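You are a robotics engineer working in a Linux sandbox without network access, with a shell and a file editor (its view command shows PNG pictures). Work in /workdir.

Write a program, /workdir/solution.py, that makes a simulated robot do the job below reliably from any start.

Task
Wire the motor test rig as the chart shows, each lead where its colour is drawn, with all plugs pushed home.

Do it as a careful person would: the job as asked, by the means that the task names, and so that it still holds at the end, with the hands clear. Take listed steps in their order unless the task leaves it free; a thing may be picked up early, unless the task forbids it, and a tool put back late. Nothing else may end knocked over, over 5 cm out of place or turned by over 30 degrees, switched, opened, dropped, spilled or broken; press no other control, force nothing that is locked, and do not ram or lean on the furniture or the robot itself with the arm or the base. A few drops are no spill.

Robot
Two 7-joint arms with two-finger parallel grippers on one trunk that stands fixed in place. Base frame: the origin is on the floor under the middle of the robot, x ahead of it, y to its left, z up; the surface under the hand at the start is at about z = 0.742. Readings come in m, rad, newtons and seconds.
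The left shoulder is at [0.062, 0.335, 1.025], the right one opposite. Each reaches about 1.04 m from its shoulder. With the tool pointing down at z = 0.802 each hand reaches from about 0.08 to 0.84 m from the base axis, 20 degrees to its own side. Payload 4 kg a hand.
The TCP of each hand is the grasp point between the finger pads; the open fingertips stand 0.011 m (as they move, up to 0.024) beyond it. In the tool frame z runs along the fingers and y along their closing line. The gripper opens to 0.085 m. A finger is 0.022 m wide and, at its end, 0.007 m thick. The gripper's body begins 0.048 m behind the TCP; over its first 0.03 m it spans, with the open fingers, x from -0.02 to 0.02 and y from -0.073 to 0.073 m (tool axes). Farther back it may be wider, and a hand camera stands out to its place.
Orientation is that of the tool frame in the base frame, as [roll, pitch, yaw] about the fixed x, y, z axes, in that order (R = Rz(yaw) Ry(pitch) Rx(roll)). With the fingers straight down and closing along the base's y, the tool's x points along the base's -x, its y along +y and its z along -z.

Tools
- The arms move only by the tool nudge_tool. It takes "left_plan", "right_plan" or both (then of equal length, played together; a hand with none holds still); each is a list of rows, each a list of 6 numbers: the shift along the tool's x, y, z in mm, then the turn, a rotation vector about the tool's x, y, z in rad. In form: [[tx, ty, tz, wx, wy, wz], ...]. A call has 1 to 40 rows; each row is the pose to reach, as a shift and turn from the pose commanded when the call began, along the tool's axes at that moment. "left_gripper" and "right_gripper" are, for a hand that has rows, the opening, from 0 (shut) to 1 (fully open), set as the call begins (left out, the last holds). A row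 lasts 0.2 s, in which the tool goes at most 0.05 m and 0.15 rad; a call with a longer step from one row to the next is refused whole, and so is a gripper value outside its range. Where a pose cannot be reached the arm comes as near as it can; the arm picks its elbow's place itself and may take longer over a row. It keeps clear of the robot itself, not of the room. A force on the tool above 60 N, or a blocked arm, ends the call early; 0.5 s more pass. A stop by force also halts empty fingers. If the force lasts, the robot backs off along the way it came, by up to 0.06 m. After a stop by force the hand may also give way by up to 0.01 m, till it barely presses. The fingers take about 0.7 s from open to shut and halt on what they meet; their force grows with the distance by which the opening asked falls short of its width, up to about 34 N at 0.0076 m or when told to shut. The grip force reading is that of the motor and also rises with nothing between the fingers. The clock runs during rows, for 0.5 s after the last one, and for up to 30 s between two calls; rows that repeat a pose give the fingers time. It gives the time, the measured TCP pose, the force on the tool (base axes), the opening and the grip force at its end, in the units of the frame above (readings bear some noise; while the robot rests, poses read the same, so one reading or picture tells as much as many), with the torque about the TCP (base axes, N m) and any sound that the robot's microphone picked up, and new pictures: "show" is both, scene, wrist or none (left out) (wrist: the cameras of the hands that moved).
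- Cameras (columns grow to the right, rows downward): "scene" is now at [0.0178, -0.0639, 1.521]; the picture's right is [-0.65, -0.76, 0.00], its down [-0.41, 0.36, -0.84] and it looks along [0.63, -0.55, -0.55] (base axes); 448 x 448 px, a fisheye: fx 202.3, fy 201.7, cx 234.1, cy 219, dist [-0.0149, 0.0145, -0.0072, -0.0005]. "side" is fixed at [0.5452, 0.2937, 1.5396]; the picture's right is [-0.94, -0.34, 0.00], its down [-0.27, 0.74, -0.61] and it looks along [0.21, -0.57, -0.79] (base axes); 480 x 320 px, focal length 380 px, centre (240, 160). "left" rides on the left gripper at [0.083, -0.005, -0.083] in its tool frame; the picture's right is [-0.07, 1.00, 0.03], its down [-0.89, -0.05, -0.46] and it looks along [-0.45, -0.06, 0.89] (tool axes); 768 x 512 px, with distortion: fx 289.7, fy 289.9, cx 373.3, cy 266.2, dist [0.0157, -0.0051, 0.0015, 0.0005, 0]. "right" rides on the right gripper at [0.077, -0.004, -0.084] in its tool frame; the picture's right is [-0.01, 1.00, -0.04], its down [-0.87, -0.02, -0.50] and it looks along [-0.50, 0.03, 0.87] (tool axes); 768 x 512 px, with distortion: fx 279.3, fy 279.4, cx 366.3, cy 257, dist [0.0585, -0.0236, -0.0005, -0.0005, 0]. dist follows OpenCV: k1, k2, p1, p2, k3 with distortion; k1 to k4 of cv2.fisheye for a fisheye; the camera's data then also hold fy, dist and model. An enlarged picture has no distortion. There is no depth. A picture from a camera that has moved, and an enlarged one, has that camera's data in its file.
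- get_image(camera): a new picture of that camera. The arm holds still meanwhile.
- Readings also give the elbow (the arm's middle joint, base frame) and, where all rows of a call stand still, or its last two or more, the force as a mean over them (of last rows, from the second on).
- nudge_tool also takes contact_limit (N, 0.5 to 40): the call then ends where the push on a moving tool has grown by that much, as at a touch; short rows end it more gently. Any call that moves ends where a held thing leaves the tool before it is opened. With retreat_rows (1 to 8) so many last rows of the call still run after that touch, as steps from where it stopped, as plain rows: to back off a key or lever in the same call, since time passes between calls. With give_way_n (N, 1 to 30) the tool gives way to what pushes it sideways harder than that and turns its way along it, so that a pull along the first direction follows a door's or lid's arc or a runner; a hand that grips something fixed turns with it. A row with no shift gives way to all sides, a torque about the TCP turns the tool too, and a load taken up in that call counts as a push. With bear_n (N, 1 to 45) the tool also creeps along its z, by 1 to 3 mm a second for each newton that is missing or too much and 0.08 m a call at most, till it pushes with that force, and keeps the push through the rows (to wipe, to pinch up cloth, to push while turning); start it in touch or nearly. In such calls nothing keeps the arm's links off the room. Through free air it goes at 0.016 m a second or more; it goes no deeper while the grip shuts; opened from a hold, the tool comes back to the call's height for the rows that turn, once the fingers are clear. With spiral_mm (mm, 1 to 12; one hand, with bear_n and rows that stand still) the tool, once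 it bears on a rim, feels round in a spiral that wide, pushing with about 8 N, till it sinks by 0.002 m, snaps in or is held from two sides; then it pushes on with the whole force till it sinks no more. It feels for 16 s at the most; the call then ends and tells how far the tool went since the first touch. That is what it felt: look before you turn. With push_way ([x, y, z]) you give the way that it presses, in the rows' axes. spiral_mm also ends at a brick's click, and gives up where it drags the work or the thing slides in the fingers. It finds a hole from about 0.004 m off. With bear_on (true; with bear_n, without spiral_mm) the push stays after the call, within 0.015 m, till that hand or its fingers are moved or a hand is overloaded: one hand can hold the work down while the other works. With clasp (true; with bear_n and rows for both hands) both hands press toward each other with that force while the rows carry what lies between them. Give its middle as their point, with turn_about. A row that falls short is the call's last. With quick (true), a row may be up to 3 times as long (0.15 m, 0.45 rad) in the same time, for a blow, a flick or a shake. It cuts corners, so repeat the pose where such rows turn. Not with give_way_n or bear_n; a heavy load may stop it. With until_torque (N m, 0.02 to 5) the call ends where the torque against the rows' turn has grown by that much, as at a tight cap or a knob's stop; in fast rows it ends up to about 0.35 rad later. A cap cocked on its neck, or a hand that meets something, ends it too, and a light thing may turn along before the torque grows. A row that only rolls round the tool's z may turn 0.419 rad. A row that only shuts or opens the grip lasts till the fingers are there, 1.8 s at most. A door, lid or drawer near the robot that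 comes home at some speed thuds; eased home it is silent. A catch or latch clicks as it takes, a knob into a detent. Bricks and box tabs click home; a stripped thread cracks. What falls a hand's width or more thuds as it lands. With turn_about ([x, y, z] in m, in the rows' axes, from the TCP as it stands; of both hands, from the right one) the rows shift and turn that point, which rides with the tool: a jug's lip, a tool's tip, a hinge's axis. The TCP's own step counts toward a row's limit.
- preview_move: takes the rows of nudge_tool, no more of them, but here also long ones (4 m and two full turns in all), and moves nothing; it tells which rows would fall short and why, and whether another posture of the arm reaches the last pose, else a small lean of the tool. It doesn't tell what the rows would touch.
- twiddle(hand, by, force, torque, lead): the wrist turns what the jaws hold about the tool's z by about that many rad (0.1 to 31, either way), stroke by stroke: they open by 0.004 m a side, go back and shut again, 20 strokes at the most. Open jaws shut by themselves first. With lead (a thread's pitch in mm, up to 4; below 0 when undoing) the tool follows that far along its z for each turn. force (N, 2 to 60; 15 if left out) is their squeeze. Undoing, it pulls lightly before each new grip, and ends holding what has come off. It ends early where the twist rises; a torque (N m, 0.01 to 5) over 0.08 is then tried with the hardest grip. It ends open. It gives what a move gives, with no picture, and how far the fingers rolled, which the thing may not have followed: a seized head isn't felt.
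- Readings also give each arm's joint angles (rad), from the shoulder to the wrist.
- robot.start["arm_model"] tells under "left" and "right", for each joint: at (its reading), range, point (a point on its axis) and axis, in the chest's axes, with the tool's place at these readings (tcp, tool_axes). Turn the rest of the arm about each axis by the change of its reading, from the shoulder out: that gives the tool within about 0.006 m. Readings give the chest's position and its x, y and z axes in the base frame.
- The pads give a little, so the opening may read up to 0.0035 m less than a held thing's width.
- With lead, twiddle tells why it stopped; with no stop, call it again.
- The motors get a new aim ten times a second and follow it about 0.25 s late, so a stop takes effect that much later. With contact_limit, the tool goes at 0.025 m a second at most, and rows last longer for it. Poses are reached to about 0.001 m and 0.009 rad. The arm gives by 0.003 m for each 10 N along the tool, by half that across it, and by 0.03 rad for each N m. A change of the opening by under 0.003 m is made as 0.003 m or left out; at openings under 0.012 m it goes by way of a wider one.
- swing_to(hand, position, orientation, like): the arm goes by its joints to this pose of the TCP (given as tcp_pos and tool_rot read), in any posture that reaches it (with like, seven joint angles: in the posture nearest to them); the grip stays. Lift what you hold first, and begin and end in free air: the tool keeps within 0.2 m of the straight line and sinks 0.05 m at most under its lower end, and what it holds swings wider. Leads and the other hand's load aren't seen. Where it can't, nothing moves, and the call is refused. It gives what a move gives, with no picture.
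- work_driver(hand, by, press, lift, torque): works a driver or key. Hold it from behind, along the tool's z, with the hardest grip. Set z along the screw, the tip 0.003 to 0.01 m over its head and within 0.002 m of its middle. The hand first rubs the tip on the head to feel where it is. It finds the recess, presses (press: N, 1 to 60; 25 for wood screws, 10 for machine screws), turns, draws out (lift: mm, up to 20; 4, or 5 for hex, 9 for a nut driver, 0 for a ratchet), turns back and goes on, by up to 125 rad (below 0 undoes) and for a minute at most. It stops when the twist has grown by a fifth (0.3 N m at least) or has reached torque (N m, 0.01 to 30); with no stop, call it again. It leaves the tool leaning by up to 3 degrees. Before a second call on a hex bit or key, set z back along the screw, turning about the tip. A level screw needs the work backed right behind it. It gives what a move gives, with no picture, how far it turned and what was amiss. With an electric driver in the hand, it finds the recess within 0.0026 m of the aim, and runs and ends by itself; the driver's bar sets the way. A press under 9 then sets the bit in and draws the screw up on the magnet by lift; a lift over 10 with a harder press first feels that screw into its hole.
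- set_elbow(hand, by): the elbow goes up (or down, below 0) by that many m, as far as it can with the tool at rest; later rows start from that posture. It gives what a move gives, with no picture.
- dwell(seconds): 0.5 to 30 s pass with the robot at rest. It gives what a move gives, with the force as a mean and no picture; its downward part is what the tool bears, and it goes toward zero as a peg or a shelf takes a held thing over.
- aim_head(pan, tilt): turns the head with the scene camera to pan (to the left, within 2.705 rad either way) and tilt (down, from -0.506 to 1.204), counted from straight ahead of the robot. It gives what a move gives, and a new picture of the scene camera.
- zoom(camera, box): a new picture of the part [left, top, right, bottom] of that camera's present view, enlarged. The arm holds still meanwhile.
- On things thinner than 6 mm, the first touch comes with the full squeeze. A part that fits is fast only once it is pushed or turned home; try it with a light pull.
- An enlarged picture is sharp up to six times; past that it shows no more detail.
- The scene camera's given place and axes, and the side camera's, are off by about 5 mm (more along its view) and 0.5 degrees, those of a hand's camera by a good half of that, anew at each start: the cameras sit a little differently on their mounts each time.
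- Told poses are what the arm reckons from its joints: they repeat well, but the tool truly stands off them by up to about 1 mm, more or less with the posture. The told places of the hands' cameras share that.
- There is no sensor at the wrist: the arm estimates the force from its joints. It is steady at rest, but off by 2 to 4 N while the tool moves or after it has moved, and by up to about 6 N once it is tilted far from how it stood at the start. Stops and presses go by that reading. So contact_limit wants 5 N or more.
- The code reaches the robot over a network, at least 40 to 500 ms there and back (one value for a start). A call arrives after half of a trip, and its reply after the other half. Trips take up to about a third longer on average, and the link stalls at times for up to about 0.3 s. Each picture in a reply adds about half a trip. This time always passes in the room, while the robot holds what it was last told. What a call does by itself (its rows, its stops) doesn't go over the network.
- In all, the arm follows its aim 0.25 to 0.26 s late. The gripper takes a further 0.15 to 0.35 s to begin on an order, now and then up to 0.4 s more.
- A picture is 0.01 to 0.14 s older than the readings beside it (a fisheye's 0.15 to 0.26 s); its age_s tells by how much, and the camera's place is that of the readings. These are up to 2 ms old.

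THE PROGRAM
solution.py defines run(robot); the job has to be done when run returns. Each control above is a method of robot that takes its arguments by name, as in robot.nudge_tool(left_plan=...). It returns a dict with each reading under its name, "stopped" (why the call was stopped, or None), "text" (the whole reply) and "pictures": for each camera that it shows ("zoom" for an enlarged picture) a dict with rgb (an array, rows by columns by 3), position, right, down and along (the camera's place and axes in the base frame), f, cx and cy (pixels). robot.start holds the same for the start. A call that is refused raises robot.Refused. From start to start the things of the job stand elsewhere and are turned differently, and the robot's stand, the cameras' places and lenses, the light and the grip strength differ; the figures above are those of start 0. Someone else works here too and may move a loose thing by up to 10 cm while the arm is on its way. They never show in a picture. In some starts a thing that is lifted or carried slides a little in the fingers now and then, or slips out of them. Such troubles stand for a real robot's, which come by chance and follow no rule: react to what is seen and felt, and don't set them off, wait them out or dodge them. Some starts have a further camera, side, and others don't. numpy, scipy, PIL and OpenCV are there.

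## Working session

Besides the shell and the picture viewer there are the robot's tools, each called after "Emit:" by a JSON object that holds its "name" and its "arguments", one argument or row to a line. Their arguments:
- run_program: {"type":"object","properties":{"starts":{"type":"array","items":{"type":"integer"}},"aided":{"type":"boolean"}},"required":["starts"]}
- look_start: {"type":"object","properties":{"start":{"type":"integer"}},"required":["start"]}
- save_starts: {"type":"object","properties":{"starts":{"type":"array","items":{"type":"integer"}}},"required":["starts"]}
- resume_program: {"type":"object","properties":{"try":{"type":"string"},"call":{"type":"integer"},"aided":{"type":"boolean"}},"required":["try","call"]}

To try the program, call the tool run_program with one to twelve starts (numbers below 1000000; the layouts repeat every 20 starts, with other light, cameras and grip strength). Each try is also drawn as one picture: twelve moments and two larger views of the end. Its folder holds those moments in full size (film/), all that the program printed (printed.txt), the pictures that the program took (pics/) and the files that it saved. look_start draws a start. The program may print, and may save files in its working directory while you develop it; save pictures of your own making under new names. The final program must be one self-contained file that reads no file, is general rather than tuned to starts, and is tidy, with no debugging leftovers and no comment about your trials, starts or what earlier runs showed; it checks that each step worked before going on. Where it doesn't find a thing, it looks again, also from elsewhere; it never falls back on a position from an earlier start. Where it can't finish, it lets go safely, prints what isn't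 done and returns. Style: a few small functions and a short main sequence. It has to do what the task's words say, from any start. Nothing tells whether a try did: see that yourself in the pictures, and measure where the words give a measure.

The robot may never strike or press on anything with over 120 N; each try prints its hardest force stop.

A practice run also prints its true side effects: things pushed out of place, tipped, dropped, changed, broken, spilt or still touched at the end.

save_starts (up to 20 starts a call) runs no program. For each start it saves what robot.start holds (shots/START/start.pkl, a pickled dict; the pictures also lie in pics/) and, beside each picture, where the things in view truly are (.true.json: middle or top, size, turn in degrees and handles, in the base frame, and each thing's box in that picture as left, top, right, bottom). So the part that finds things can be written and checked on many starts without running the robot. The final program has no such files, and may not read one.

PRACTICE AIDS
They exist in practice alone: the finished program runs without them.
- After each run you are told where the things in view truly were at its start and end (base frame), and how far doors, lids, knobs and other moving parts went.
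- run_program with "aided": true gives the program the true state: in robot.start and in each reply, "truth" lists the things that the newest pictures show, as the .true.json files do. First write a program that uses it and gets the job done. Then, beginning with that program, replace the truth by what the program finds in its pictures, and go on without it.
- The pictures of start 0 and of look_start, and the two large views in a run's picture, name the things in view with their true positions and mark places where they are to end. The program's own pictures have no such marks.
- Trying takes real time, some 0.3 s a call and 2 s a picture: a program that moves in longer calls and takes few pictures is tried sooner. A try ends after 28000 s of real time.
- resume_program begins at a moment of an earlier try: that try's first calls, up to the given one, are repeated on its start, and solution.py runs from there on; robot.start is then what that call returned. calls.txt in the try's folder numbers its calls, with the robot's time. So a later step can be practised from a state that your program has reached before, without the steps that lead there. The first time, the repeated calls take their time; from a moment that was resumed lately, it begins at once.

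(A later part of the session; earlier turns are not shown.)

```bash
cd /workdir/dev; wc -l src/*.py; cat src/70_hands.py
```

```text
   90 src/10_head.py
   52 src/20_view.py
   73 src/25_terrain.py
  194 src/30_arm.py
  116 src/40_rig.py
  192 src/50_plugs.py
   55 src/55_looking.py
  109 src/60_plan.py
  215 src/70_hands.py
  234 src/80_job.py
 1330 total
# ---------------------------------------------------------------- handling plugs

CARRY_HEIGHT, HOIST_HEIGHT = 125, 440
SNAG = 14       # the pull (N) at which a carried lead counts as caught


def close_gently(arm):
    """Shuts the fingers in stages, drawing back by as much as their tips reach out meanwhile."""
    for opening in np.arange(arm.width - 10, 20, -10):
        if arm.width < opening + 11:
            arm.move(arm.aim @ pose((fingertip(arm.width) - fingertip(opening)) * Z))
        arm.grip(opening)
    arm.grip(0)


def pick(arm, grasp, tolerance):
    """Takes a plug, if the fingers come that near their aim, and lifts it a little. Returns its pose in the hand."""
    arm.grip(grasp.opening)
    arm.travel(arm.above(grasp.tool, max(CARRY_HEIGHT, grasp.tool[2, 3] + 45)))
    arm.move(pose(30 * Z) @ grasp.tool)
    if arm.move(grasp.tool, step=4, contact_limit=8):
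        if apart(arm.tool, grasp.tool)[0] > tolerance:
            raise Setback('something is in the way of the fingers')
        arm.move(pose(Z) @ arm.aim)
    close_gently(arm)
    miss = difference(arm.tool, grasp.tool)[0] * [1, 0, 1]
    if arm.width < (6 if grasp.opening > 16 else 1.5):
        let_go(arm)
        raise Setback('the fingers missed the plug')
    lift, pull = (45, 40) if (grasp.tool @ grasp.held)[2, 2] < -0.9 else (22, SNAG)     # an upright plug may sit tight
    arm.move(pose(lift * Z) @ arm.aim, step=5, contact_limit=pull)
    return pose(miss) @ grasp.held


def see_in_hand(arm, held, colour):
    """The pose in the tool's frame of a plug that is held by its body, as the hand's camera sees it unless cords hide it."""
    if not 9 < arm.width < 18:
        raise Setback('the plug has slipped')
    view = arm.picture(carry(arm.tool @ held, 15 * Z)[0], 45)
    view.camera = np.linalg.inv(arm.tool) @ view.camera
    matcher = Matcher(view, arm.grey, held[:3, 3])

    def judge(poses, blur):
        shift, slant, roll = (np.linalg.norm(poses[:, :3, i] - held[:3, i], axis=1) for i in (3, 2, 1))
        doubt = np.log1p(shift ** 2 / 2 + (slant / 0.07) ** 2) + (roll / 0.6) ** 2 + poses[:, 1, 3] ** 2 / 3
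        end_on = ramp(np.linalg.norm(unit(poses[:, :3, 3] - view.camera[:3, 3]) - poses[:, :3, 2], axis=1), 0.18, 0.09)
        return matcher.fits(poses, colour, blur) - (0.05 + 0.13 * end_on) * doubt      # a lit end looks like a plug end on

    pivot = carry(held, GRIP * Z)
    starts = np.r_[pose(pivot, np.outer(range(-32, 33, 4), Y)) @ pose(-pivot) @ held,
                   nudged(held, RANDOM.normal(size=(16, 7)) * np.outer(range(16), (0.3, 0, 0.3, 0, 0.7, 0, 1.5)))]
    best = best_apart(judge, refine(judge, starts, (1.5, 0.3, 1.5, 0, 4, 0, 6), (1.5, 1, 1, 0.7, 0.5, 0.3, 0.3, 0.2)), 0.5, 1)
    return best[0] if judge(best, 0.5)[0] > 0.25 else held


def let_go(arm, play=PLAY):
    """Opens the fingers and draws them out from under any cord."""
    arm.grip(min(arm.width + play, FULL_OPENING))
    arm.move(pose(25 * Z) @ arm.aim, step=7)
    arm.move(pose(15 * Z) @ arm.aim @ pose(-30 * Z), step=10, opening=min(arm.width + 20, FULL_OPENING))
    arm.rise(CARRY_HEIGHT + 15)


def laying_poses(arm, held, spot):
    """Tool poses that lay the held plug on a spot, and their costs: low where it lies flat and points away."""
    inward = arm.inward(spot)
    turn, lean, aside = np.transpose(list(product(range(0, 360, 20), range(-10, 51, 10), range(-40, 41, 10))))
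    tools = pose(turn=np.outer(lean, np.cross(Z, inward)) + np.outer(aside, inward)) @ pose(turn=np.outer(turn, Z)) @ pose(turn=180 * X)
    tools[:, :3, 3] = spot - (tools @ held)[:, :3, 3]
    lift = 1.5 - np.minimum(arm.terrain.gaps(tools @ held, PLUG_POINTS, 1), arm.terrain.finger_gaps(tools, arm.width + PLAY, 3))
    tools[:, 2, 3] += lift
    pins = (tools @ held)[:, :3, 2]
    costs = lift / 4 + 1.5 * (pins @ inward + 1) ** 2 + 3 * abs(pins[:, 2]) + 99 * (arm.terrain.room(tools) < 8)
    return [(costs[i] + 0.8 * arm.posture(tools[i])[1] + 0.2 * reach_cost(arm, tools[i]), tools[i]) for i in np.argsort(costs)[:500]]


def lay_down(arm, held, spot):
    """Lays the held plug on a spot. Returns its pose there."""
    cost, tool = min(laying_poses(arm, held, spot), key=lambda choice: choice[0])
    if cost > 99:
        raise Setback('there is no way to lay the plug down')
    arm.travel(arm.above(tool, 85), contact_limit=SNAG)
    if not arm.holding:
        raise Setback('the plug has left the fingers')
    arm.move(tool, step=5, contact_limit=8)
    laid = arm.tool @ held
    let_go(arm)
    return laid


def hoist(arm, spot):
    """Lifts a whole lead clear by the held plug and lets it hang over the mat, beside a spot."""
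    arm.rise(HOIST_HEIGHT - 100, contact_limit=SNAG)
    tools = pose(turn=np.outer((0, 20, 40, 60), np.cross(Z, arm.inward(spot)))) @ arm.aim
    for place in (arm.aim[:2, 3], spot[:2] - [200 * np.sign(spot[0]), 0]):
        tools[:, :3, 3] = *place, HOIST_HEIGHT
        arm.travel(min(tools, key=lambda tool: arm.posture(tool)[1]), contact_limit=SNAG)


def insert(arm, grasp, colour, socket):
    """Puts the held plug into a socket as far as it goes freely, feeling for the hole if need be, and lets go."""
    held = see_in_hand(arm, grasp.held, colour)
    plan = min(insertions(arm, grasp._replace(held=held), [socket], leeway=4), key=COST, default=None)
    if plan is None:
        raise Setback('the plug has turned too far in the fingers')
    arm.travel(pose(60 * Z) @ plan.seated @ np.linalg.inv(held), contact_limit=SNAG)
    arm.snapped = False
    for width, enough in ((3, 8.5), (5, 12)):
        arm.move(pose(34 * Z) @ plan.seated @ np.linalg.inv(held), step=5, contact_limit=SNAG)
        held = see_in_hand(arm, held, colour)
        tool = plan.seated @ np.linalg.inv(held)
        if arm.terrain.gaps(tool, HAND_POINTS, 5) < -3:
            break
        arm.move(pose(23 * Z) @ tool, step=4, contact_limit=8)
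        arm.move(arm.aim @ np.linalg.inv(arm.tool) @ tool, step=1.5, contact_limit=7)
        if 7.5 < arm.tool[2, 3] - tool[2, 3] < 24:
            arm.play([arm.aim] * 3, bear_n=16, spiral_mm=width, push_way=(-arm.aim[2, :3]).tolist())
        if arm.snapped or arm.tool[2, 3] - tool[2, 3] < enough:
            return let_go(arm, 5)
    arm.move(pose(45 * Z) @ arm.aim, step=5, contact_limit=SNAG)
    raise Setback('the pin did not find the socket')


def point_at(arm, place):
    """Brings the shut fingers over a place, as upright as they reach. Returns the pose in which they would touch it."""
    inward = arm.inward(place)
    tools = [facing(place, -Z - lean * inward, -inward) @ pose(-fingertip(0) * Z) for lean in (0, 0.1, 0.2, 0.3, 0.45)]
    tool = next((tool for tool in tools if reach_cost(arm, tool) < np.inf), tools[-1])
    arm.travel(arm.above(tool, CARRY_HEIGHT + (10 if arm.shut else 45)))
    if not arm.shut:
        arm.grip(0)
    if arm.holding:
        raise Setback('a cord is between the fingers')
    arm.move(pose(20 * Z) @ tool)
    return tool


def tip_height(arm, place):
    """How high the shut fingers' tips stand over a place."""
    return (place - carry(arm.tool, fingertip(0) * Z)[0]) @ arm.tool[:3, 2] - 5 * abs(arm.tool[:2, 2]).sum()


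def push_in(arm, place):
    """Loads the plug under the fingers little by little till it snaps in; only lightly while it could still tip over.

    The arm strays outward under load, so it is led inward, and it rocks from side to side lest the pin bind.
    """
    start, inward = arm.aim, arm.inward(place)
    for step in range(1, 10):
        aside = 1.5 * (-1) ** step * np.cross(inward, Z)
        stopped = arm.move(pose(step * (inward - 5 * Z) + aside) @ start, step=1.5)
        proud = tip_height(arm, place)
        if stopped or proud < 0.3 or arm.push > (20 if arm.snapped else np.interp(proud, (6.5, 9), (43, 15))):
            return


def press(arm, socket):
    """Presses a socket's plug in with the shut fingers and feels whether it stays home, wiping off cords that lie on it.

    Returns how far it stands proud: 0 if it is home, None if there is no plug.
    """
    place, inward = SOCKETS[socket] + 30 * Z, arm.inward(SOCKETS[socket])
    tool = point_at(arm, place)
    arm.snapped = False
    for wipe in (0, 11, -11, 0, None):
        arm.move(pose(-13 * Z) @ tool, step=3, contact_limit=8)
        proud = tip_height(arm, place)
        if proud < 1 or wipe is None or wipe and proud > 12.5:
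            return None if proud < -4 else 0 if proud < 1 else proud
        if wipe:
            arm.move(pose(13 * inward + wipe * np.cross(inward, Z) - 2 * Z) @ arm.aim, step=4)
            arm.move(pose(8 * Z) @ arm.aim, step=4)
        else:
            push_in(arm, place)
        arm.move(pose((proud + 6) * Z) @ tool, step=8)


def twist(arm, socket, by):
    """Turns a plug in its socket, so that its sleeve draws out a cord that is caught under it."""
    tool = facing(SOCKETS[socket] + (21 + FINGERTIP) * Z, -Z, Y)
    arm.grip(24)
    arm.travel(arm.above(tool, CARRY_HEIGHT))
    if not arm.move(tool, step=4, contact_limit=8):
        arm.twiddle(by)
    let_go(arm, 4)


def feel_height(arm):
    """Corrects the rig's height by touching its top beside the nearest sockets, until two touches agree."""
    heights = []
    for place in sorted(SOCKETS - 24 * Y, key=lambda place: np.linalg.norm(carry(arm.rig, place) - arm.shoulder))[:6]:
        arm.move(pose(-10 * Z) @ point_at(arm, place), step=2, contact_limit=8)
        height = tip_height(arm, place)
        arm.rise(CARRY_HEIGHT + 10)
        if abs(height) < 2.5 and any(abs(height - other) < 0.7 for other in heights):
            arm.rig = arm.rig @ pose(height * Z)
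            return
        heights.append(height)


def clear_socket(arm, socket):
    """Pushes cords off a socket. Returns whether there were any."""
    for sweeps in range(3):
        way = cord_across(arm, socket)
        if way is None:
            return sweeps > 0
        way = way * (-1) ** (sweeps // 2) * [17, 21, 0]
        tool = point_at(arm, SOCKETS[socket] - way + Z)
        tool = pose((1 - arm.terrain.finger_gaps(tool, 0, 1)).clip(0, 6) * Z) @ tool
        arm.move(tool, step=4, contact_limit=8)
        arm.move(pose(2 * way) @ arm.aim, step=4, contact_limit=8)
        arm.rise(CARRY_HEIGHT + 10)
    return True
```

```bash
cd /workdir/dev; cat src/80_job.py; cat dbg.py; cat build.sh
```

```text
# ---------------------------------------------------------------- the job

PATIENCE = 8    # how many tries a plug gets before its lead is laid out afresh; a search of the bench counts as three


class Job:
    """What is known of the work so far, and the arm that is at work."""

    def __init__(self, robot):
        self.robot, self.terrain = robot, Terrain()
        self.arms = [Arm(robot, side, self.terrain) for side in ('left', 'right')]
        self.arm = self.chart = None
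        self.ready = []             # the arms that know just where the rig stands
        self.filled = set()         # sockets with their plug pushed home
        self.to_pull = {}           # sockets whose plug has to come out again, and how far it stands proud
        self.disturbed = set()      # sockets that have been worked on since they were last felt
        self.seen = []              # what may be loose plugs
        self.tried = []             # poses in which the tool has gripped, or of plugs that it could not grip
        self.patience = PATIENCE
        self.detour = 5             # the cost of laying a plug out: it grows when that was tried, and falls otherwise

    def get_bearings(self):
        for arm in self.arms:
            arm.park()
        rig = find_rig(self.robot)
        self.chart = read_chart(self.robot, rig)
        for arm in self.arms:
            arm.rig = rig
        far, near = sorted(self.arms, key=lambda arm: -np.linalg.norm(carry(rig, 100 * Y) - arm.shoulder))
        self.attempt(self.prepare, far)
        self.prepare(near)
        for x in (-260, 0, 260):
            with suppress(Setback):
                self.scan(np.array([x, 150, 0]), 135, range(5))

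    def prepare(self, arm):
        self.use(arm)
        calibrate(arm)
        feel_height(arm)
        self.ready.append(arm)

    def use(self, arm):
        """Sets an arm to work, with the other one out of its way."""
        if self.arm not in (None, arm):
            self.arm.park()
        self.arm = arm

    def open_sockets(self, colour):
        return [socket for socket in range(10) if self.chart[socket] == colour and socket not in self.filled]

    def open_colours(self):
        return set(filter(self.open_sockets, range(5)))

    def priority(self, colour):
        """How soon a lead is to be wired: sooner if it is black, which is hard to find again, later if it would cover plugs."""
        left, right = SOCKETS[self.chart == colour, 0]
        covered = sum(left - 20 < plug.pose[0, 3] < right + 20 and plug.pose[1, 3] < 135
                      for plug in distinct(self.seen) if plug.fit > 0.3 and plug.colour in self.open_colours() - {colour})
        urgency = max((self.urgency(plug) for plug in self.seen if plug.colour == colour), default=0)
        return urgency + 0.2 * (colour == 0) - 0.12 * covered

    def tries(self, plug):
        return sum(np.linalg.norm((tool - plug.pose)[:2, 3]) < 25 for tool in self.tried)

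    def urgency(self, plug):
        """Sure, untried plugs go first; of those, the ones that would be dragged, get covered or hold their lead back."""
        far = ramp(np.linalg.norm(SOCKETS[self.chart == plug.colour] - plug.pose[:3, 3], axis=1).min(), 200, 500)
        return min(plug.fit, 0.55) - 0.06 * self.tries(plug) + 0.3 * far + 0.07 * (plug.pose[1, 3] < 135) + 0.25 * (plug.pose[2, 2] < -0.9)

    def scan(self, target, radius, colours):
        """Renews what is known of the plugs round a place. Returns the pictures' matchers and the plugs found."""
        reach = radius * np.array([1.1, 0.85])
        self.seen = [plug for plug in self.seen if plug.colour not in colours or np.linalg.norm(plug.pose[:2, 3] - target[:2]) > 52]
        matchers = look_round(self.arm, target, radius)
        found = [plug for colour in colours for plug in find_plugs(matchers, self.terrain, self.terrain.space(target, *reach), colour)]
        found = distinct(plug for plug in found if plug.fit > 0.05 and not self.socket_under(plug) & self.filled)
        self.seen += found
        return matchers, found

    def socket_under(self, plug):
        return set(np.flatnonzero(np.linalg.norm(SOCKETS + 20 * Z - plug.pose[:3, 3], axis=1) < 13))

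    def inspect(self, colour, least):
        """Looks closely at the likeliest plugs of a colour, until one fits that well at least.

        Returns it with points on the cords and plugs round it, or None.
        """
        def likely(plugs):
            return sorted((plug for plug in plugs if plug.colour == colour and plug.fit - 0.04 * self.tries(plug) > least),
                          key=self.urgency, reverse=True)

        for _ in range(4):
            for rough in likely(self.seen)[:1]:
                matchers, found = self.scan(rough.pose[:3, 3], 62, self.open_colours())
                for plug in likely(plug for plug in found if apart(plug.pose, rough.pose)[0] < 15 + 35 * plug.fit):
                    others = [carry(other.pose, PLUG_POINTS) for other in found if other is not plug and other.fit > 0.3]
                    return plug, np.concatenate([cord_points(matchers, plug.pose)] + others)

    def locate(self, colour):
        """Inspects the next plug of a colour. Where none is known the bench is searched, and poorer fits will do."""
        for socket in self.to_pull.keys() & self.open_sockets(colour):
            return standing_plug(self.arm, self.terrain, colour, SOCKETS[socket] + (15 + self.to_pull[socket]) * Z)
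        middle = SOCKETS[self.chart == colour, 0].mean() + RANDOM.uniform(-40, 40)
        places = [(middle + x, y, 0) for x in (0, -250, 250, -500, 500) for y in (110, 20, 250) if abs(middle + x) < 400]
        places.sort(key=lambda place: np.hypot(place[0] - middle, 2.2 * (place[1] - 110)))
        for place, least in zip([None] + places, np.linspace(0.3, 0.06, 1 + len(places))):
            with suppress(Setback):
                if place:
                    self.patience -= 3 / len(places)
                    self.scan(np.array(place), 125, [colour])
                if found := self.inspect(colour, least):
                    return found
        raise Setback(f'no {COLOURS[colour]} plug was found')

    def plan(self, colour):
        """Finds a plug and plans what to do with it, changing arms if the other one does much better."""
        for change in (5, np.inf):
            plug, clutter = self.locate(colour)
            candidates = grasps(self.terrain, plug.pose, clutter, self.tried)
            sockets = [] if self.socket_under(plug) else self.open_sockets(colour)
            plans = {arm: best_plan(arm, candidates, sockets, self.detour) for arm in self.ready}
            arm = min(plans, key=lambda arm: min(plans[arm].cost, 99) + (0 if arm is self.arm else change))
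            if arm is self.arm:
                break
            self.use(arm)
        if plans[arm].grasp is None:
            self.tried.append(plug.pose)
            raise Setback('the plug cannot be gripped where it lies')
        return plug, plans[arm]

    def advance(self, colour, hoisting):
        """Puts a plug of a colour into its socket, or lays it where that can be done."""
        plug, plan = self.plan(colour)
        if plan.socket is not None and apart(plug.pose, plan.seated)[0] > 40 and clear_socket(self.arm, plan.socket):
            plug, plan = self.plan(colour)
        arm, sockets = self.arm, np.flatnonzero(self.chart == colour)
        anchor = next((SOCKETS[i] for i in sockets if i in self.filled), (SOCKETS[sockets].mean(0) + plug.pose[:3, 3]) / 2)
        spot = free_spot(arm, anchor) if plan.socket is None else None
        self.tried.append(plan.grasp.tool)
        self.detour += 1.5 if plan.socket is None else -1.5
        self.disturbed |= self.socket_under(plug)
        held = pick(arm, plan.grasp, 9 if plan.socket is None else 4)
        with suppress(Setback):
            arm.rise(CARRY_HEIGHT, contact_limit=SNAG)
            if plan.socket is not None:
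                self.disturbed.add(plan.socket)
                insert(arm, plan.grasp._replace(held=held), colour, plan.socket)
                self.seen = [other for other in self.seen if other is not plug]
            elif hoisting:
                hoist(arm, spot)
        if arm.holding:
            spot = np.array([np.clip(arm.tool[0, 3], -280, 280), 175, 0]) if spot is None else spot
            laid = Plug(lay_down(arm, held, spot), colour, 1)
            self.seen = [other for other in self.seen if other is not plug] + [laid]

    def push_home(self, socket):
        """Presses a socket's plug home, if it has one, turning it to and fro where it stays proud. Notes how that went."""
        for by in (1.7, -3.4, 5.1, -6.8, None):
            proud = press(self.arm, socket)
            self.note(socket, proud == 0, proud)
            self.arm.rise(CARRY_HEIGHT + 10)
            if not (by and proud and proud < 9):
                break
            twist(self.arm, socket, by)
        if proud is None:       # its lead may hang on the fingers
            self.arm.grip(30)
            self.arm.rise(300, contact_limit=25)

    def note(self, socket, done, proud):
        """Notes that a socket is done, or else that it is empty (proud is None) or that its plug has to come out."""
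        self.filled.discard(socket)
        self.to_pull.pop(socket, None)
        if done:
            self.filled.add(socket)
            self.start_afresh()
        elif proud is None:     # its plug may lie beside it
            self.seen.append(Plug(facing(SOCKETS[socket], X, Y), self.chart[socket], 0.4))
        else:
            self.to_pull[socket] = proud
        self.terrain.chart(self.filled)

    def start_afresh(self):
        self.tried, self.patience, self.detour = [], PATIENCE, 5

    def attempt(self, step, *arguments):
        """Does a step and tells whether it worked. If not, the hand gently puts down what it holds and draws back."""
        with suppress(Setback, self.robot.Refused):
            step(*arguments)
            return True
        for arm in self.arms:
            with suppress(Setback, self.robot.Refused):
                if arm.holding:
                    drop = min(self.terrain.finger_gaps(arm.tool, arm.width + PLAY, 5), self.terrain.room(arm.tool))
                    arm.move(pose(-max(drop - 6, 0) * Z) @ arm.aim, step=5, contact_limit=SNAG)
                    let_go(arm)
                arm.rise(CARRY_HEIGHT + 15)
        return False

    def try_plug(self, colour, hoisting=False):
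        self.attempt(self.advance, colour, hoisting)
        while self.disturbed:
            self.attempt(self.push_home, self.disturbed.pop())

    def wire(self, colour):
        """Works on a lead. Where an end stays caught, the other end is unplugged to draw it free, then a neighbour."""
        own = set(np.flatnonzero(self.chart == colour))
        for holders in (own, self.filled - own, set()):
            self.start_afresh()
            while self.open_sockets(colour) and self.patience > 0:
                self.patience -= 1
                self.try_plug(colour)
            if self.open_sockets(colour) and holders & self.filled:
                socket = min(holders & self.filled, key=lambda socket: abs(socket - self.open_sockets(colour)[0]) + 2 * RANDOM.random())
                self.note(socket, False, 0)
                self.try_plug(self.chart[socket], hoisting=socket in own)

    def wire_all(self):
        """Works on each open lead, then feels every socket, since cords may have pulled plugs out. Tells if all are home."""
        waiting = self.open_colours()
        while waiting:
            colour = max(waiting, key=self.priority)
            waiting.remove(colour)
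            self.wire(colour)
        return all([self.attempt(self.push_home, socket) for socket in range(10)]) and not self.open_colours()


def run(robot):
    job = Job(robot)
    if any(job.attempt(job.get_bearings) for _ in range(3)):
        any(job.wire_all() for _ in range(4))
    for arm in job.arms:
        job.attempt(arm.park)
    missing = [socket + 1 for socket in range(10) if socket not in job.filled]
    print(f'Not done: no plug is home in the sockets {missing}, counted from the supply.' if missing else 'All plugs are home.')


# ---- development wrapper
import pickle as _pk, time as _tm, traceback as _tb
np.set_printoptions(precision=1, suppress=True, linewidth=200)
_L = open('log.txt', 'w'); _D = open('ev.pkl', 'wb'); _S = dict(t=0, n=0, views=[], text='', truth=None)
def _log(*a): print(f"[{_S['n']} {_S['t']:.0f}s]", *a, file=_L, flush=True)
def _pack(v): return dict(png=cv2.imencode('.jpg', v.rgb, [1, 96])[1], f=v.f, centre=v.centre, camera=v.camera)
def _ev(kind, **k): _pk.dump(dict(kind=kind, n=_S['n'], views=[_pack(v) for v in _S['views']], **k), _D); _D.flush()
def _wrap(owner, name, after=None, clear=False):
    old = owner[name] if isinstance(owner, dict) else getattr(owner, name)
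    def new(*a, **k):
        if clear: _S['views'] = []
        r = old(*a, **k)
        after(r, *a, **k)
        return r
    owner.__setitem__(name, new) if isinstance(owner, dict) else setattr(owner, name, new)
def _p(p): return f"{COLOURS[p.colour]} {p.fit:.2f} at {p.pose[:3,3]} pin {p.pose[:3,2]} sl {p.pose[:3,0]}"
def _slant(h): return round(np.degrees(np.arctan2(h[0, 2], h[2, 2])), 1)
_G = globals()
_wrap(Arm, 'picture', lambda r, *a: _S['views'].append(r))
_wrap(Setback, '__init__', lambda r, s, m: _log('SETBACK', m, '<', ' '.join(f.name for f in _tb.extract_stack()[-9:-2] if f.name not in ('new',))))
_sw = Arm.swing
def _swing(arm, tool, joints): _log('  swing', np.round(apart(arm.tool, tool)), arm.joints - joints, 'hold' * int(arm.holding)); _sw(arm, tool, joints)
Arm.swing = _swing
def _play(r, arm, tools, *a, **k):
    if r or 'bear_n' in k or 'out of reach' in _S['text']:
        _log('  play', {x: k[x] for x in k if x != 'push_way'}, (r or '').split('hand): ')[-1].split(';')[0].replace('the force on the tool changed by as much as was asked', 'TOUCH').replace('it sank and bears again, or is held from two sides', 'SANK')[:80], 'OUT' * ('out of reach' in _S['text']), 'at', arm.tool[:3, 3], 'd', arm.tool[:3, 3] - tools[-1][:3, 3], 'F', arm.force @ arm.rig[:3, :3], 'w', round(arm.width, 1))
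_wrap(Arm, 'play', _play)
_wrap(_G, 'read_chart', lambda r, *a: _log('chart', r))
_wrap(_G, 'calibrate', lambda r, arm: (_log('calibrated', arm.side, arm.rig[:3, 3], arm.grey), _S.update(views=[]), _ev('cal', side=arm.side, rig=arm.rig, mount=arm.mount, grey=arm.grey)))
def _scan(r, job, target, radius, colours):
    if radius > 100: _log('SURVEY', target.round(), ' | '.join(f'{COLOURS[p.colour]} {p.fit:.2f} {p.pose[:3,3].round().astype(int)}' for p in r[1])); _ev('survey', plugs=[tuple(p) for p in r[1]], grey=job.arm.grey, target=target, colours=list(colours))
    else: _log('  scan', target.round(), ' | '.join(f'{COLOURS[p.colour]} {p.fit:.2f}' for p in r[1])); _ev('scan', plugs=[tuple(p) for p in r[1]], grey=job.arm.grey, target=target); _S['target'] = target
_wrap(Job, 'scan', _scan, True)
_wrap(_G, 'standing_plug', lambda *a: None, True)
_wrap(Job, 'locate', lambda r, job, c: (_log('INSPECT', job.arm.side, _p(r[0]), 'PULL' * bool(job.to_pull), 'moved', round(np.linalg.norm(_S['target'] - r[0].pose[:3, 3]))), _ev('inspect', plug=tuple(r[0]), rough=(pose(_S['target']), c, 1), clutter=np.float32(r[1]), grey=job.arm.grey, filled=job.filled)))
_wrap(Job, 'plan', lambda r, job, rough: (_log(f' plan {r[1].cost:.1f} grasp {r[1].grasp.cost:.1f} o{r[1].grasp.opening:.0f} sq{int(r[1].grasp.square)} slant', _slant(r[1].grasp.held), 'z', r[1].grasp.tool[:3, 2], 'socket', r[1].socket, None if r[1].socket is None else r[1].seated[:2, 0]), _S.update(views=[]), _ev('plan', grasp=tuple(r[1].grasp), socket=r[1].socket)))
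_wrap(_G, 'pick', lambda r, arm, g, t: _log(' picked w', round(arm.width, 1), 'miss', (r - g.held)[:3, 3], 'F', arm.force))
_wrap(Arm, 'read', lambda r, arm, reply: setattr(arm, 'force', np.array(reply[arm.side + '_wrist_force'])))
_wrap(_G, 'push_in', lambda r, arm, p: _log('  pushed', round(tip_height(arm, p), 1), 'F', arm.push, 'in', round((arm.force @ arm.rig[:3, :3]) @ arm.inward(p)), arm.snapped))
_wrap(Arm, 'twiddle', lambda r, arm, by: _log(' TWIST', by, [l for l in _S['text'].split('\n') if l.startswith(('fingers', 'stopped'))], round(arm.width, 1)))
_wrap(_G, 'hoist', lambda *a: _log(' HOISTED'))
_wrap(Job, 'note', lambda r, j, s, d, p: s in j.to_pull and _log(' REJECT', s))
_wrap(Matcher, 'fits', lambda r, *a: _S.update(fit=r[0]))
_wrap(_G, 'see_in_hand', lambda r, arm, held, c: (_log(f" in hand {_S['fit']:.2f} d", (r - held)[:3, 3], 'tip(plug axes)', ((carry(r, TIP * Z) - carry(held, TIP * Z)) @ held[:3, :3])[0], 'slant', _slant(held), _slant(r), 'w', round(arm.width, 1)), _ev('hand', plug=(r, c, _S['fit']), held=held, grey=arm.grey, tool=arm.tool)), True)
_wrap(_G, 'lay_down', lambda r, *a: _log(' laid', r[:3, 3], 'pin', r[:3, 2]))
_wrap(_G, 'press', lambda r, arm, s, *a: _log(' PRESS', s, r if r is None else round(r, 1), 'h', round(tip_height(arm, SOCKETS[s] + 30 * Z), 1), arm.snapped))
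_wrap(_G, 'cord_across', lambda r, arm, s: (r is None or _log(' CORD across', s, r), _ev('socket', socket=s, way=r)), True)
_wrap(_G, 'feel_height', lambda r, arm: (_log(' felt', arm.rig[2, 3]), _ev('cal', side=arm.side, rig=arm.rig, mount=arm.mount, grey=arm.grey)))
_wrap(Job, '__init__', lambda r, job, robot: _S.update(job=job))
class _R:
    def __init__(s, r): s._r = r
    def __getattr__(s, n):
        f = getattr(s._r, n)
        if n in ('start', 'Refused'): return f
        def call(**k):
            _S['n'] += 1
            if _S['t'] > _S.get('cap', 4800): raise TimeoutError
            try: r = f(**k)
            except s._r.Refused as e: _log('  REFUSED', n, str(e)[:300]); raise
            if r.get('stopped') and n != 'nudge_tool': _log('  STOPPED', n, r['stopped'][:200], _S['job'].arm and _S['job'].arm.tool[:3].tolist())
            _S['t'] = r.get('time_s', _S['t']); _S['text'] = r.get('text', '')
            for l in _S['text'].split('\n'):
                if 'sound' in l.lower() or 'heard' in l.lower(): _log('  ', l[:100])
            return r
        return call
_run = run
def run(robot):
    t = _tm.time()
    try: _run(_R(robot))
    except TimeoutError: print('TIME', sorted(_S['job'].filled))
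    except Exception: _log(_tb.format_exc()); print(_tb.format_exc()[-600:])
    _S['cap'] = 1e9
    with suppress(Exception):
        assert "test" not in _G
        job = _S['job']; job.attempt(lambda: (_ for _ in ()).throw(Setback('end'))); _S['views'] = []
        for x in (-130, 130): job.arm.look(np.array([x, 70, 30]), 0.5 * Y - Z, 400, 150)
        _ev('end'); job.arm.park()
    _log('END real', round(_tm.time() - t), 'cpu', round(_tm.process_time())); print('sim', round(_S['t']), 'real', round(_tm.time() - t), 'cpu', round(_tm.process_time()))
cd /workdir; cat dev/src/*.py $@ > solution.py; python3 -c "import solution"
```

```bash
cd /workdir/dev; cat src/10_head.py src/20_view.py src/25_terrain.py src/30_arm.py
```

```text
"""Wires the motor test rig as its chart shows.

Lengths are in mm. Places are told in the rig's frame: the origin is on the table under the middle of the row of
sockets, x runs along the row from the supply to the motor, y to the back of the rig, z up. A pose is a 4 x 4 matrix.
A plug's frame sits in the middle of its body, with z along the pin and x along the sleeve where the cord leaves.
"""
from collections import namedtuple
from contextlib import suppress
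from itertools import product
from operator import attrgetter

import cv2
import numpy as np
from scipy.ndimage import correlate1d, median_filter
from scipy.optimize import least_squares
from scipy.spatial.transform import Rotation

X, Y, Z = np.eye(3)
RANDOM = np.random.default_rng(0)

# The make of the rig.
TOP = 40
SOCKETS = np.array([[x, 0., TOP] for x in (-220, -180, -115, -75, -13, 27, 73, 113, 180, 220)])
POSTS = np.array([[x, 121.6, 22] for x in range(-225, 226, 50)])
MODULES = [(-250, -150, (225, 225, 220)), (-140, -50, (220, 180, 40)), (-40, 140, (50, 100, 160)),
           (150, 250, (60, 130, 90))]
FRONT, BACK = -34, 65
# What a hand keeps off, as left, right, front, back and top.
OBSTACLES = [(-250, 250, FRONT, BACK, TOP), (-243, 243, -47, 78, 3.5),                    # modules and their flanges
             (-105, -85, 36, 56, 54), (8, 92, 38, 58, 54), (172, 236, 37, 59, 66),        # fuse cap, heat sink, motor
             (-240, 240, 112, 132, 3), *[(x - 8, x + 8, 114, 129, z) for x, _, z in POSTS],    # rack and its posts
             (-260, 260, 300, 999, 290),                                                  # the chart's ground
             (-999, -372, -100, 240, 145), (-999, -372, 240, 999, 290)]                   # the neighbour's bench

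# The make of a plug: where the place to grip it, its sleeve and its pin's tip lie along it. Its body is 12 x 12 x 30.
GRIP, SLEEVE, TIP = -11, 7, 33
COLOURS = ('black', 'red', 'orange', 'yellow', 'blue')
HUES = dict(red=(-35, -20, 9, 16), orange=(9, 16, 35, 44), yellow=(35, 44, 70, 85), blue=(190, 210, 235, 255))
INKS = ((1, 1, 1), (0.1, 1, 1), (0, 0.45, 1), (0, 0.1, 1), (1, 0.55, 0.1))

# The make of the robot.
ROUGH_TABLE_HEIGHT = 742
UPPER_ARM, FOREARM, HAND = 420.8, 314.4, 309.5
FINGERTIP, FULL_OPENING = 24, 85


class Setback(Exception):
    """A step did not work; the job goes on with a fresh look."""


# ---------------------------------------------------------------- geometry

def unit(v):
    return np.asarray(v, float) / np.linalg.norm(v, axis=-1, keepdims=True)


def pose(place=(0, 0, 0), turn=(0, 0, 0)):
    """Pose(s) from a place and a rotation vector in degrees."""
    place, turn = np.broadcast_arrays(np.asarray(place, float), np.asarray(turn, float))
    result = np.tile(np.eye(4), place.shape[:-1] + (1, 1))
    result[..., :3, :3] = Rotation.from_rotvec(np.radians(turn).reshape(-1, 3)).as_matrix().reshape(turn.shape + (3,))
    result[..., :3, 3] = place
    return result


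def facing(place, z, x):
    """The pose with that z axis whose x axis lies nearest to x."""
    y = unit(np.cross(z, x))
    result = pose(place)
    result[:3, :3] = np.column_stack([np.cross(y, unit(z)), y, unit(z)])
    return result


def carry(poses, points):
    """Points given in the frame of pose(s), told in the outer frame."""
    return np.atleast_2d(points) @ poses[..., :3, :3].swapaxes(-1, -2) + poses[..., None, :3, 3]


def difference(a, b):
    """Shift (mm) and turn (rad) from pose a to pose b, in a's axes."""
    step = np.linalg.inv(a) @ b
    return step[:3, 3], Rotation.from_matrix(step[:3, :3]).as_rotvec()


def apart(a, b):
    """Distance (mm) and angle (degrees) between two poses."""
    shift, turn = difference(a, b)
    return np.linalg.norm(shift), np.degrees(np.linalg.norm(turn))


# ---------------------------------------------------------------- pictures

def logs(rgb):
    """Log colours, in which light and shade only add."""
    return np.log(np.asarray(rgb, np.float32) + 8)


def ramp(values, zero, one):
    return np.clip((values - zero) / (one - zero), 0, 1)


def grid(left, right, front, back, z, step):
    x, y = np.meshgrid(np.arange(left, right, step), np.arange(front, back, step))
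    return np.stack([x, y, np.full(x.shape, float(z))], -1)


class View:
    """A picture without distortion, and the pose of its camera."""

    def __init__(self, picture):
        self.rgb, self.f = picture['rgb'], picture['f']
        self.centre = np.array([picture['cx'], picture['cy']]) - 0.5
        self.camera = facing(1000 * picture['position'], picture['along'], picture['right'])

    def pixels(self, points):
        local = (points - self.camera[:3, 3]) @ self.camera[:3, :3]
        return local[..., :2] / np.maximum(local[..., 2:], 1) * self.f + self.centre

    def colours(self, points):
        """The colours seen at a 2-d array of points."""
        return cv2.remap(self.rgb, self.pixels(points).astype(np.float32), None, cv2.INTER_LINEAR,
                         borderMode=cv2.BORDER_REPLICATE)

    def shows(self, points, margin=0):
        at = self.pixels(points)
        return ((at >= margin) & (at < np.array(self.rgb.shape[1::-1]) - margin)).all(-1)


def zoom(robot, camera, middle, half_width):
    size = np.array(robot.start['pictures'][camera]['rgb'].shape[1::-1])
    half = size * min(half_width / size[0], 0.5)
    middle = np.clip(middle, half, size - half)
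    box = np.r_[middle - half, middle + half].round().astype(int).tolist()
    return View(robot.zoom(camera=camera, box=box)['pictures']['zoom'])


def head_view(robot, pan, tilt, half_angle):
    lens = robot.aim_head(pan=float(pan), tilt=float(tilt))['pictures']['scene']
    robot.dwell(seconds=0.5)
    return zoom(robot, 'scene', [lens['cx'], lens['cy']], lens['f'] * half_angle)


# ---------------------------------------------------------------- room for the hand

def box_points(low, high, step):
    """Points on the faces of a box."""
    points = np.array(list(product(*[np.linspace(a, b, int(np.ceil((b - a) / step)) + 1) for a, b in zip(low, high)])))
    return points[((points == low) | (points == high)).any(1)]


def fingertip(opening):
    """How far the fingertips stand beyond the tool's origin."""
    return np.sqrt(57 ** 2 - (opening / 2 - 5.4) ** 2) - 33


# One finger, told from the middle of its tip's inner edge: pad, rib and links.
FINGER_POINTS = np.concatenate([box_points(*box) for box in (
    ((-11, 0, 0), (11, 6.5, 0), 4.4), ((-11, 0, -36), (11, 6.5, -6), 11), ((-7, 13.3, -36), (7, 13.3, -7), 7.5),
    ((-14, 10, -46), (14, 32, -46), 10), ((-19, 0, -60), (19, 38, -60), 13))])
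HAND_POINTS = np.concatenate([box_points(low, high, 22) for low, high in (
    ((-20, -68, -85), (20, 68, -65)), ((-38, -42, -150), (38, 42, -85)),          # links, palm
    ((50, -17, -114), (95, 17, -82)), ((20, -45, -190), (80, 45, -133)),          # camera, its bracket
    ((-59, -21, -121), (-38, 21, -77)),                                           # the box on the palm's other side
    ((-44, -44, -260), (44, 44, -150)), ((-58, -58, -370), (58, 58, -270)))])     # wrist
PLUG_POINTS = np.r_[box_points((-6, -6, -15), (6, 6, 15), 3), box_points((-2, -2, 17), (2, 2, TIP), 4),
                    box_points((8, -3, SLEEVE - 3), (17, 3, SLEEVE + 3), 3)]


class Terrain:
    """Height maps of what stands on the bench, widened by several margins."""
    corner = np.array([-450, -130])

    def __init__(self):
        self.chart([])

    def chart(self, filled_sockets):
        boxes = OBSTACLES + [(x - 6, x + 6, -6, 7, TOP + 30) for x in SOCKETS[list(filled_sockets), 0]]
        heights = np.zeros((900, 500), np.float32)
        for *sides, top in sorted(boxes, key=lambda box: box[4]):
            left, right, front, back = np.int_(sides - self.corner.repeat(2)).clip(0)
            heights[left:right, front:back] = top
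        self.maps = {margin: cv2.dilate(heights, cv2.getStructuringElement(cv2.MORPH_ELLIPSE, (2 * margin + 1,) * 2))
                     for margin in (1, 3, 5, 12)}

    def heights(self, points, margin):
        cells = np.int_(points[..., :2] - self.corner).clip(0, [899, 499])
        return self.maps[margin][cells[..., 0], cells[..., 1]]

    def space(self, middle, half_width, half_depth):
        """Points round a place where the middle of a loose plug may be."""
        points = middle * [1, 1, 0] + np.array([grid(-half_width, half_width, -half_depth, half_depth, z, 4) for z in range(7, 75, 6)])
        return points[(points[..., 2] > self.heights(points, 1) + 2) & (points[..., 2] < self.heights(points, 12) + 34)]

    def gaps(self, tools, points, margin):
        """How high the lowest of the points, which ride on each pose, is over the terrain."""
        points = carry(tools, points)
        return (points[..., 2] - self.heights(points, margin)).min(-1)

    def finger_gaps(self, tools, opening, margin):
        """The gap under the fingers at an opening."""
        tips = np.multiply.outer(opening / 2, Y) + np.multiply.outer(fingertip(opening - 6), Z)
        return np.minimum(*(self.gaps(tools @ pose(turn=turn * Z) @ pose(tips), FINGER_POINTS, margin) for turn in (0, 180)))

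    def room(self, tools):
        """The gap under the hand's body."""
        return self.gaps(tools, HAND_POINTS, 12)

    def detour(self, tools):
        """A path bent up and toward the robot as far as the hand needs."""
        bulge = np.sin(np.linspace(0, np.pi, len(tools)))[:, None]
        needed = min(self.room(tools[[0, -1]]).min() - 3, 20)
        paths = [pose(bulge * [0, -ahead, up]) @ tools for ahead, up in ((0, 0), (20, 30), (50, 60), (100, 90))]
        return max(paths, key=lambda path: min(self.room(path[::25]).min(), needed))


# ---------------------------------------------------------------- arms

class Arm:
    """One arm with its gripper and camera, worked in the rig's frame."""

    def __init__(self, robot, side, terrain):
        self.robot, self.side, self.terrain = robot, side, terrain
        sign = 1 if side == 'left' else -1
        self.signs = np.array([-sign, 1, sign, 1, sign, 1, sign])
        self.limits = np.array(robot.start['arm_model'][side]['range'])
        self.shoulder = 1000 * np.array(robot.start['chest position']) + [60, 332 * sign, 0]
        self.rig = pose([550, 0, ROUGH_TABLE_HEIGHT], -90 * Z)   # the rig's frame in the base frame, as this arm finds it
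        self.mount = np.eye(4)      # from the camera's told pose to its true one
        self.grey = None            # how the grey mat looks to the camera, once it is calibrated
        self.shut = self.snapped = False
        self.read(robot.start)
        self.order = self.reading
        self.lens = View(robot.start['pictures'][side])
        self.lens.camera = np.linalg.inv(self.reading) @ self.lens.camera

    def read(self, reply):
        self.reading = pose(1000 * np.array(reply[self.side + '_tcp_pos']))
        self.reading[:3, :3] = Rotation.from_euler('xyz', reply[self.side + '_tool_rot']).as_matrix()
        self.joints = np.array(reply[self.side + '_joint angles'])
        self.push = reply[self.side + '_wrist_force'][2]
        self.width = 1000 * reply[self.side + '_width']
        self.snapped |= 'snap' in reply['text'].partition('heard:')[2]

    @property
    def tool(self):
        """The measured pose of the tool."""
        return np.linalg.inv(self.rig) @ self.reading

    @property
    def aim(self):
        """The commanded pose of the tool."""
        return np.linalg.inv(self.rig) @ self.order

    @property
    def holding(self):
        return self.shut and self.width > 1.5

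    def postures(self, tool):
        """Joint angles that reach a pose, for many places of the elbow, and how awkward each is."""
        tool = self.rig @ tool
        wrist = tool[:3, 3] - HAND * tool[:3, 2] - self.shoulder
        span = np.linalg.norm(wrist)
        if not 260 < span < 724:
            return np.zeros((0, 7)), np.zeros(0)
        swivel = np.linspace(-1.2, 1.2, 17)[:, None]
        aside = unit(np.cross(wrist, Z))
        lift = np.arccos((span ** 2 + UPPER_ARM ** 2 - FOREARM ** 2) / (2 * span * UPPER_ARM))
        out = np.cos(swivel) * np.cross(aside, wrist / span) + np.sin(swivel) * aside
        upper = np.cos(lift) * wrist / span + np.sin(lift) * out
        fore = unit(wrist - UPPER_ARM * upper)
        hinge = unit(np.cross(upper, fore))
        hand = np.stack([np.cross(hinge, fore), hinge, fore], 1) @ tool[:3, :3] * [-1, -1, 1]
        joints = np.column_stack([ball_angles(np.stack([np.cross(hinge, upper), hinge, upper], 2)),
                                  np.arccos((upper * fore).sum(1)), ball_angles(hand)])
        flipped = joints * [1, 1, 1, 1, 1, -1, 1] + [0, 0, 0, 0, np.pi, 0, np.pi]
        joints = (np.r_[joints, flipped] * self.signs + np.pi) % (2 * np.pi) - np.pi
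        room = np.minimum(joints - self.limits[:, 0], self.limits[:, 1] - joints).min(1)
        awkward = 6 * np.maximum(0.4 - room, 0) + 4 * np.maximum(0.4 - abs(joints[:, 5]), 0)
        return joints[room > 0.08], (awkward + np.tile(swivel[:, 0], 2) ** 2)[room > 0.08]

    def posture(self, tool, near=None):
        """The best joint angles for a pose when coming from near, and their cost (infinite if there are none)."""
        joints, cost = self.postures(tool)
        if not len(joints):
            return None, np.inf
        cost = cost + 0.4 * np.linalg.norm(joints - (self.joints if near is None else near), axis=1)
        return joints[cost.argmin()], cost.min()

    def play(self, tools, opening=None, **options):
        """Goes through the poses, one to a row. Returns why it was stopped, or None."""
        steps = [difference(self.aim, tool) for tool in tools]
        options[self.side + '_plan'] = [np.concatenate(step).tolist() for step in steps]
        if opening is not None:
            options[self.side + '_gripper'] = opening / FULL_OPENING
        reply = self.robot.nudge_tool(**options)
        self.read(reply)
        self.order = self.rig @ tools[-1]
        if reply['stopped'] or 'bear_n' in options or 'out of reach' in reply['text']:
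            self.order = self.reading
        return reply['stopped']

    def move(self, tool, step=30, **options):
        """Goes straight to a pose."""
        shift, turn = difference(self.aim, tool)
        count = int(max(np.linalg.norm(shift) / step, np.linalg.norm(turn) / 0.12)) + 1
        shares = np.linspace(0, 1, min(count, 40) + 1)[1:, None]
        return self.play(self.aim @ pose(shares * shift, shares * np.degrees(turn)), **options)

    def grip(self, opening):
        self.play([self.aim], opening)
        self.shut = opening == 0

    def twiddle(self, by):
        self.read(self.robot.twiddle(hand=self.side, by=by, force=30, torque=0.15))
        self.order = self.reading

    def swing(self, tool, joints):
        """Goes to a pose by the joints, if it can."""
        goal = self.rig @ tool
        with suppress(self.robot.Refused):
            self.read(self.robot.swing_to(hand=self.side, position=(goal[:3, 3] / 1000).tolist(), like=joints.tolist(),
                                          orientation=Rotation.from_matrix(goal[:3, :3]).as_euler('xyz').tolist()))
            self.order = self.reading

    def route(self, tool, joints):
        """Poses on the way to a pose, turned as evenly moving joints turn them, and those joint angles."""
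        angles = np.linspace(self.joints, joints, 1000)
        tools = np.linalg.inv(self.rig)
        for angle, axis in zip(np.degrees(angles * self.signs).T, (Z, Y, Z, Y, Z, Y, Z)):
            tools = tools @ pose(turn=angle[:, None] * axis)
        tools = tools @ pose(turn=180 * Z)
        tools[:, :3, 3] = np.linspace(self.aim[:3, 3], tool[:3, 3], 1000)
        tools = self.terrain.detour(tools)
        turns = Rotation.from_matrix(tools[:, :3, :3])
        shifts = np.linalg.norm(np.diff(tools[:, :3, 3], axis=0), axis=1)
        least = max(abs(joints - self.joints).max() / 0.15, 0.1) / 1000
        rows = np.cumsum(np.maximum((turns[:-1].inv() * turns[1:]).magnitude() / 0.12, shifts / 35).clip(least))
        chosen = 1 + np.searchsorted(rows, np.linspace(0, rows[-1], int(rows[-1]) + 2)[1:])
        return tools[chosen], angles[chosen]

    def travel(self, tool, **options):
        """Goes through free air to a pose, leg by leg, putting the posture right wherever it strays."""
        joints, origin = self.posture(tool)[0], self.aim
        for _ in range(0 if joints is None else 8):
            tools, angles = self.route(tool, joints)
            leg = np.array_split(tools, (len(tools) + 11) // 12)[0]
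            if self.play(leg, **options):
                slack = (origin - self.aim)[:3, 3]
                self.move(pose(slack * 30 / max(np.linalg.norm(slack), 30)) @ self.aim)
                raise Setback('the hand was held up on its way')
            astray = abs(self.joints - angles[len(leg) - 1]).max() > (0.6 if len(leg) == len(tools) else 1)
            if astray or max(apart(self.tool, leg[-1])) > 4:
                self.swing(leg[-1], angles[len(leg) - 1])
            if max(apart(self.tool, tool)) < 4:
                return
        raise Setback('there is no way to a pose')

    def inward(self, place):
        """The level direction from a place to the shoulder."""
        return unit((carry(np.linalg.inv(self.rig), self.shoulder)[0] - place) * [1, 1, 0])

    def above(self, tool, height):
        """The pose at a height over another, drawn in toward the shoulder where the reach is short."""
        ways = pose((height - tool[2, 3]) * Z + np.outer((0, 10, 20, 35, 60), self.inward(tool[:3, 3]))) @ tool
        return next((way for way in ways if len(self.postures(way)[0])), ways[-1])

    def rise(self, height, **options):
        if self.aim[2, 3] < height - 5 and self.move(self.above(self.aim, height), **options):
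            raise Setback('the hand was held back as it rose')

    def park(self):
        rest = np.linalg.inv(self.rig) @ facing(self.shoulder * [1, 1.9, 1] + [250, 0, 20], -Z, X)
        if apart(self.tool, rest)[0] > 20:
            self.rise(180)
            self.travel(rest)

    def viewpoint(self, target, way, distance, up):
        """The tool pose whose camera looks that way at a target, past the fingers; up is the top of the picture."""
        sight = facing(self.lens.camera[:3, 3], [-0.21, 0, 1], X)
        return facing(target - distance * unit(way), way, up) @ np.linalg.inv(sight)

    def picture(self, target, radius):
        """An enlarged picture of what lies within a radius of a target."""
        local = carry(np.linalg.inv(self.tool), target)[0]
        depth = (local - self.lens.camera[:3, 3]) @ self.lens.camera[:3, 2]
        view = zoom(self.robot, self.side, self.lens.pixels(local), 1.5 * self.lens.f * radius / depth)
        view.camera = np.linalg.inv(self.rig) @ view.camera @ self.mount
        return view

    def look(self, target, way, distance, radius, up=Y, others=()):
        """Goes to take a picture of a target, looking as nearly that way as it can but not as other views do."""
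        *offsets, turns = np.transpose(list(product(np.linspace(-1.2, 1.2, 17), np.linspace(-1.2, 1.2, 17), [0], (0, -50, 50))))
        ways = unit(way + np.transpose(offsets))
        costs = np.linalg.norm(ways - unit(way), axis=1) + abs(turns) / 150
        costs += sum(ramp(np.linalg.norm(ways - unit(target - other.camera[:3, 3]), axis=1), 0.45, 0) for other in others)
        for i in np.argsort(costs):
            tool = self.viewpoint(target, ways[i], distance, carry(pose(turn=turns[i] * Z), up)[0])
            if ways[i, 2] < -0.6 and len(self.postures(tool)[0]) and self.terrain.room(tool) > 15:
                self.travel(tool)
                return self.picture(target, radius)
        raise Setback('a place cannot be looked at')


def ball_angles(turns):
    """The z-y-z angles of rotation matrices."""
    return np.column_stack([np.arctan2(turns[:, 1, 2], turns[:, 0, 2]), np.arccos(turns[:, 2, 2].clip(-1, 1)),
                            np.arctan2(turns[:, 2, 1], -turns[:, 2, 0])])
```

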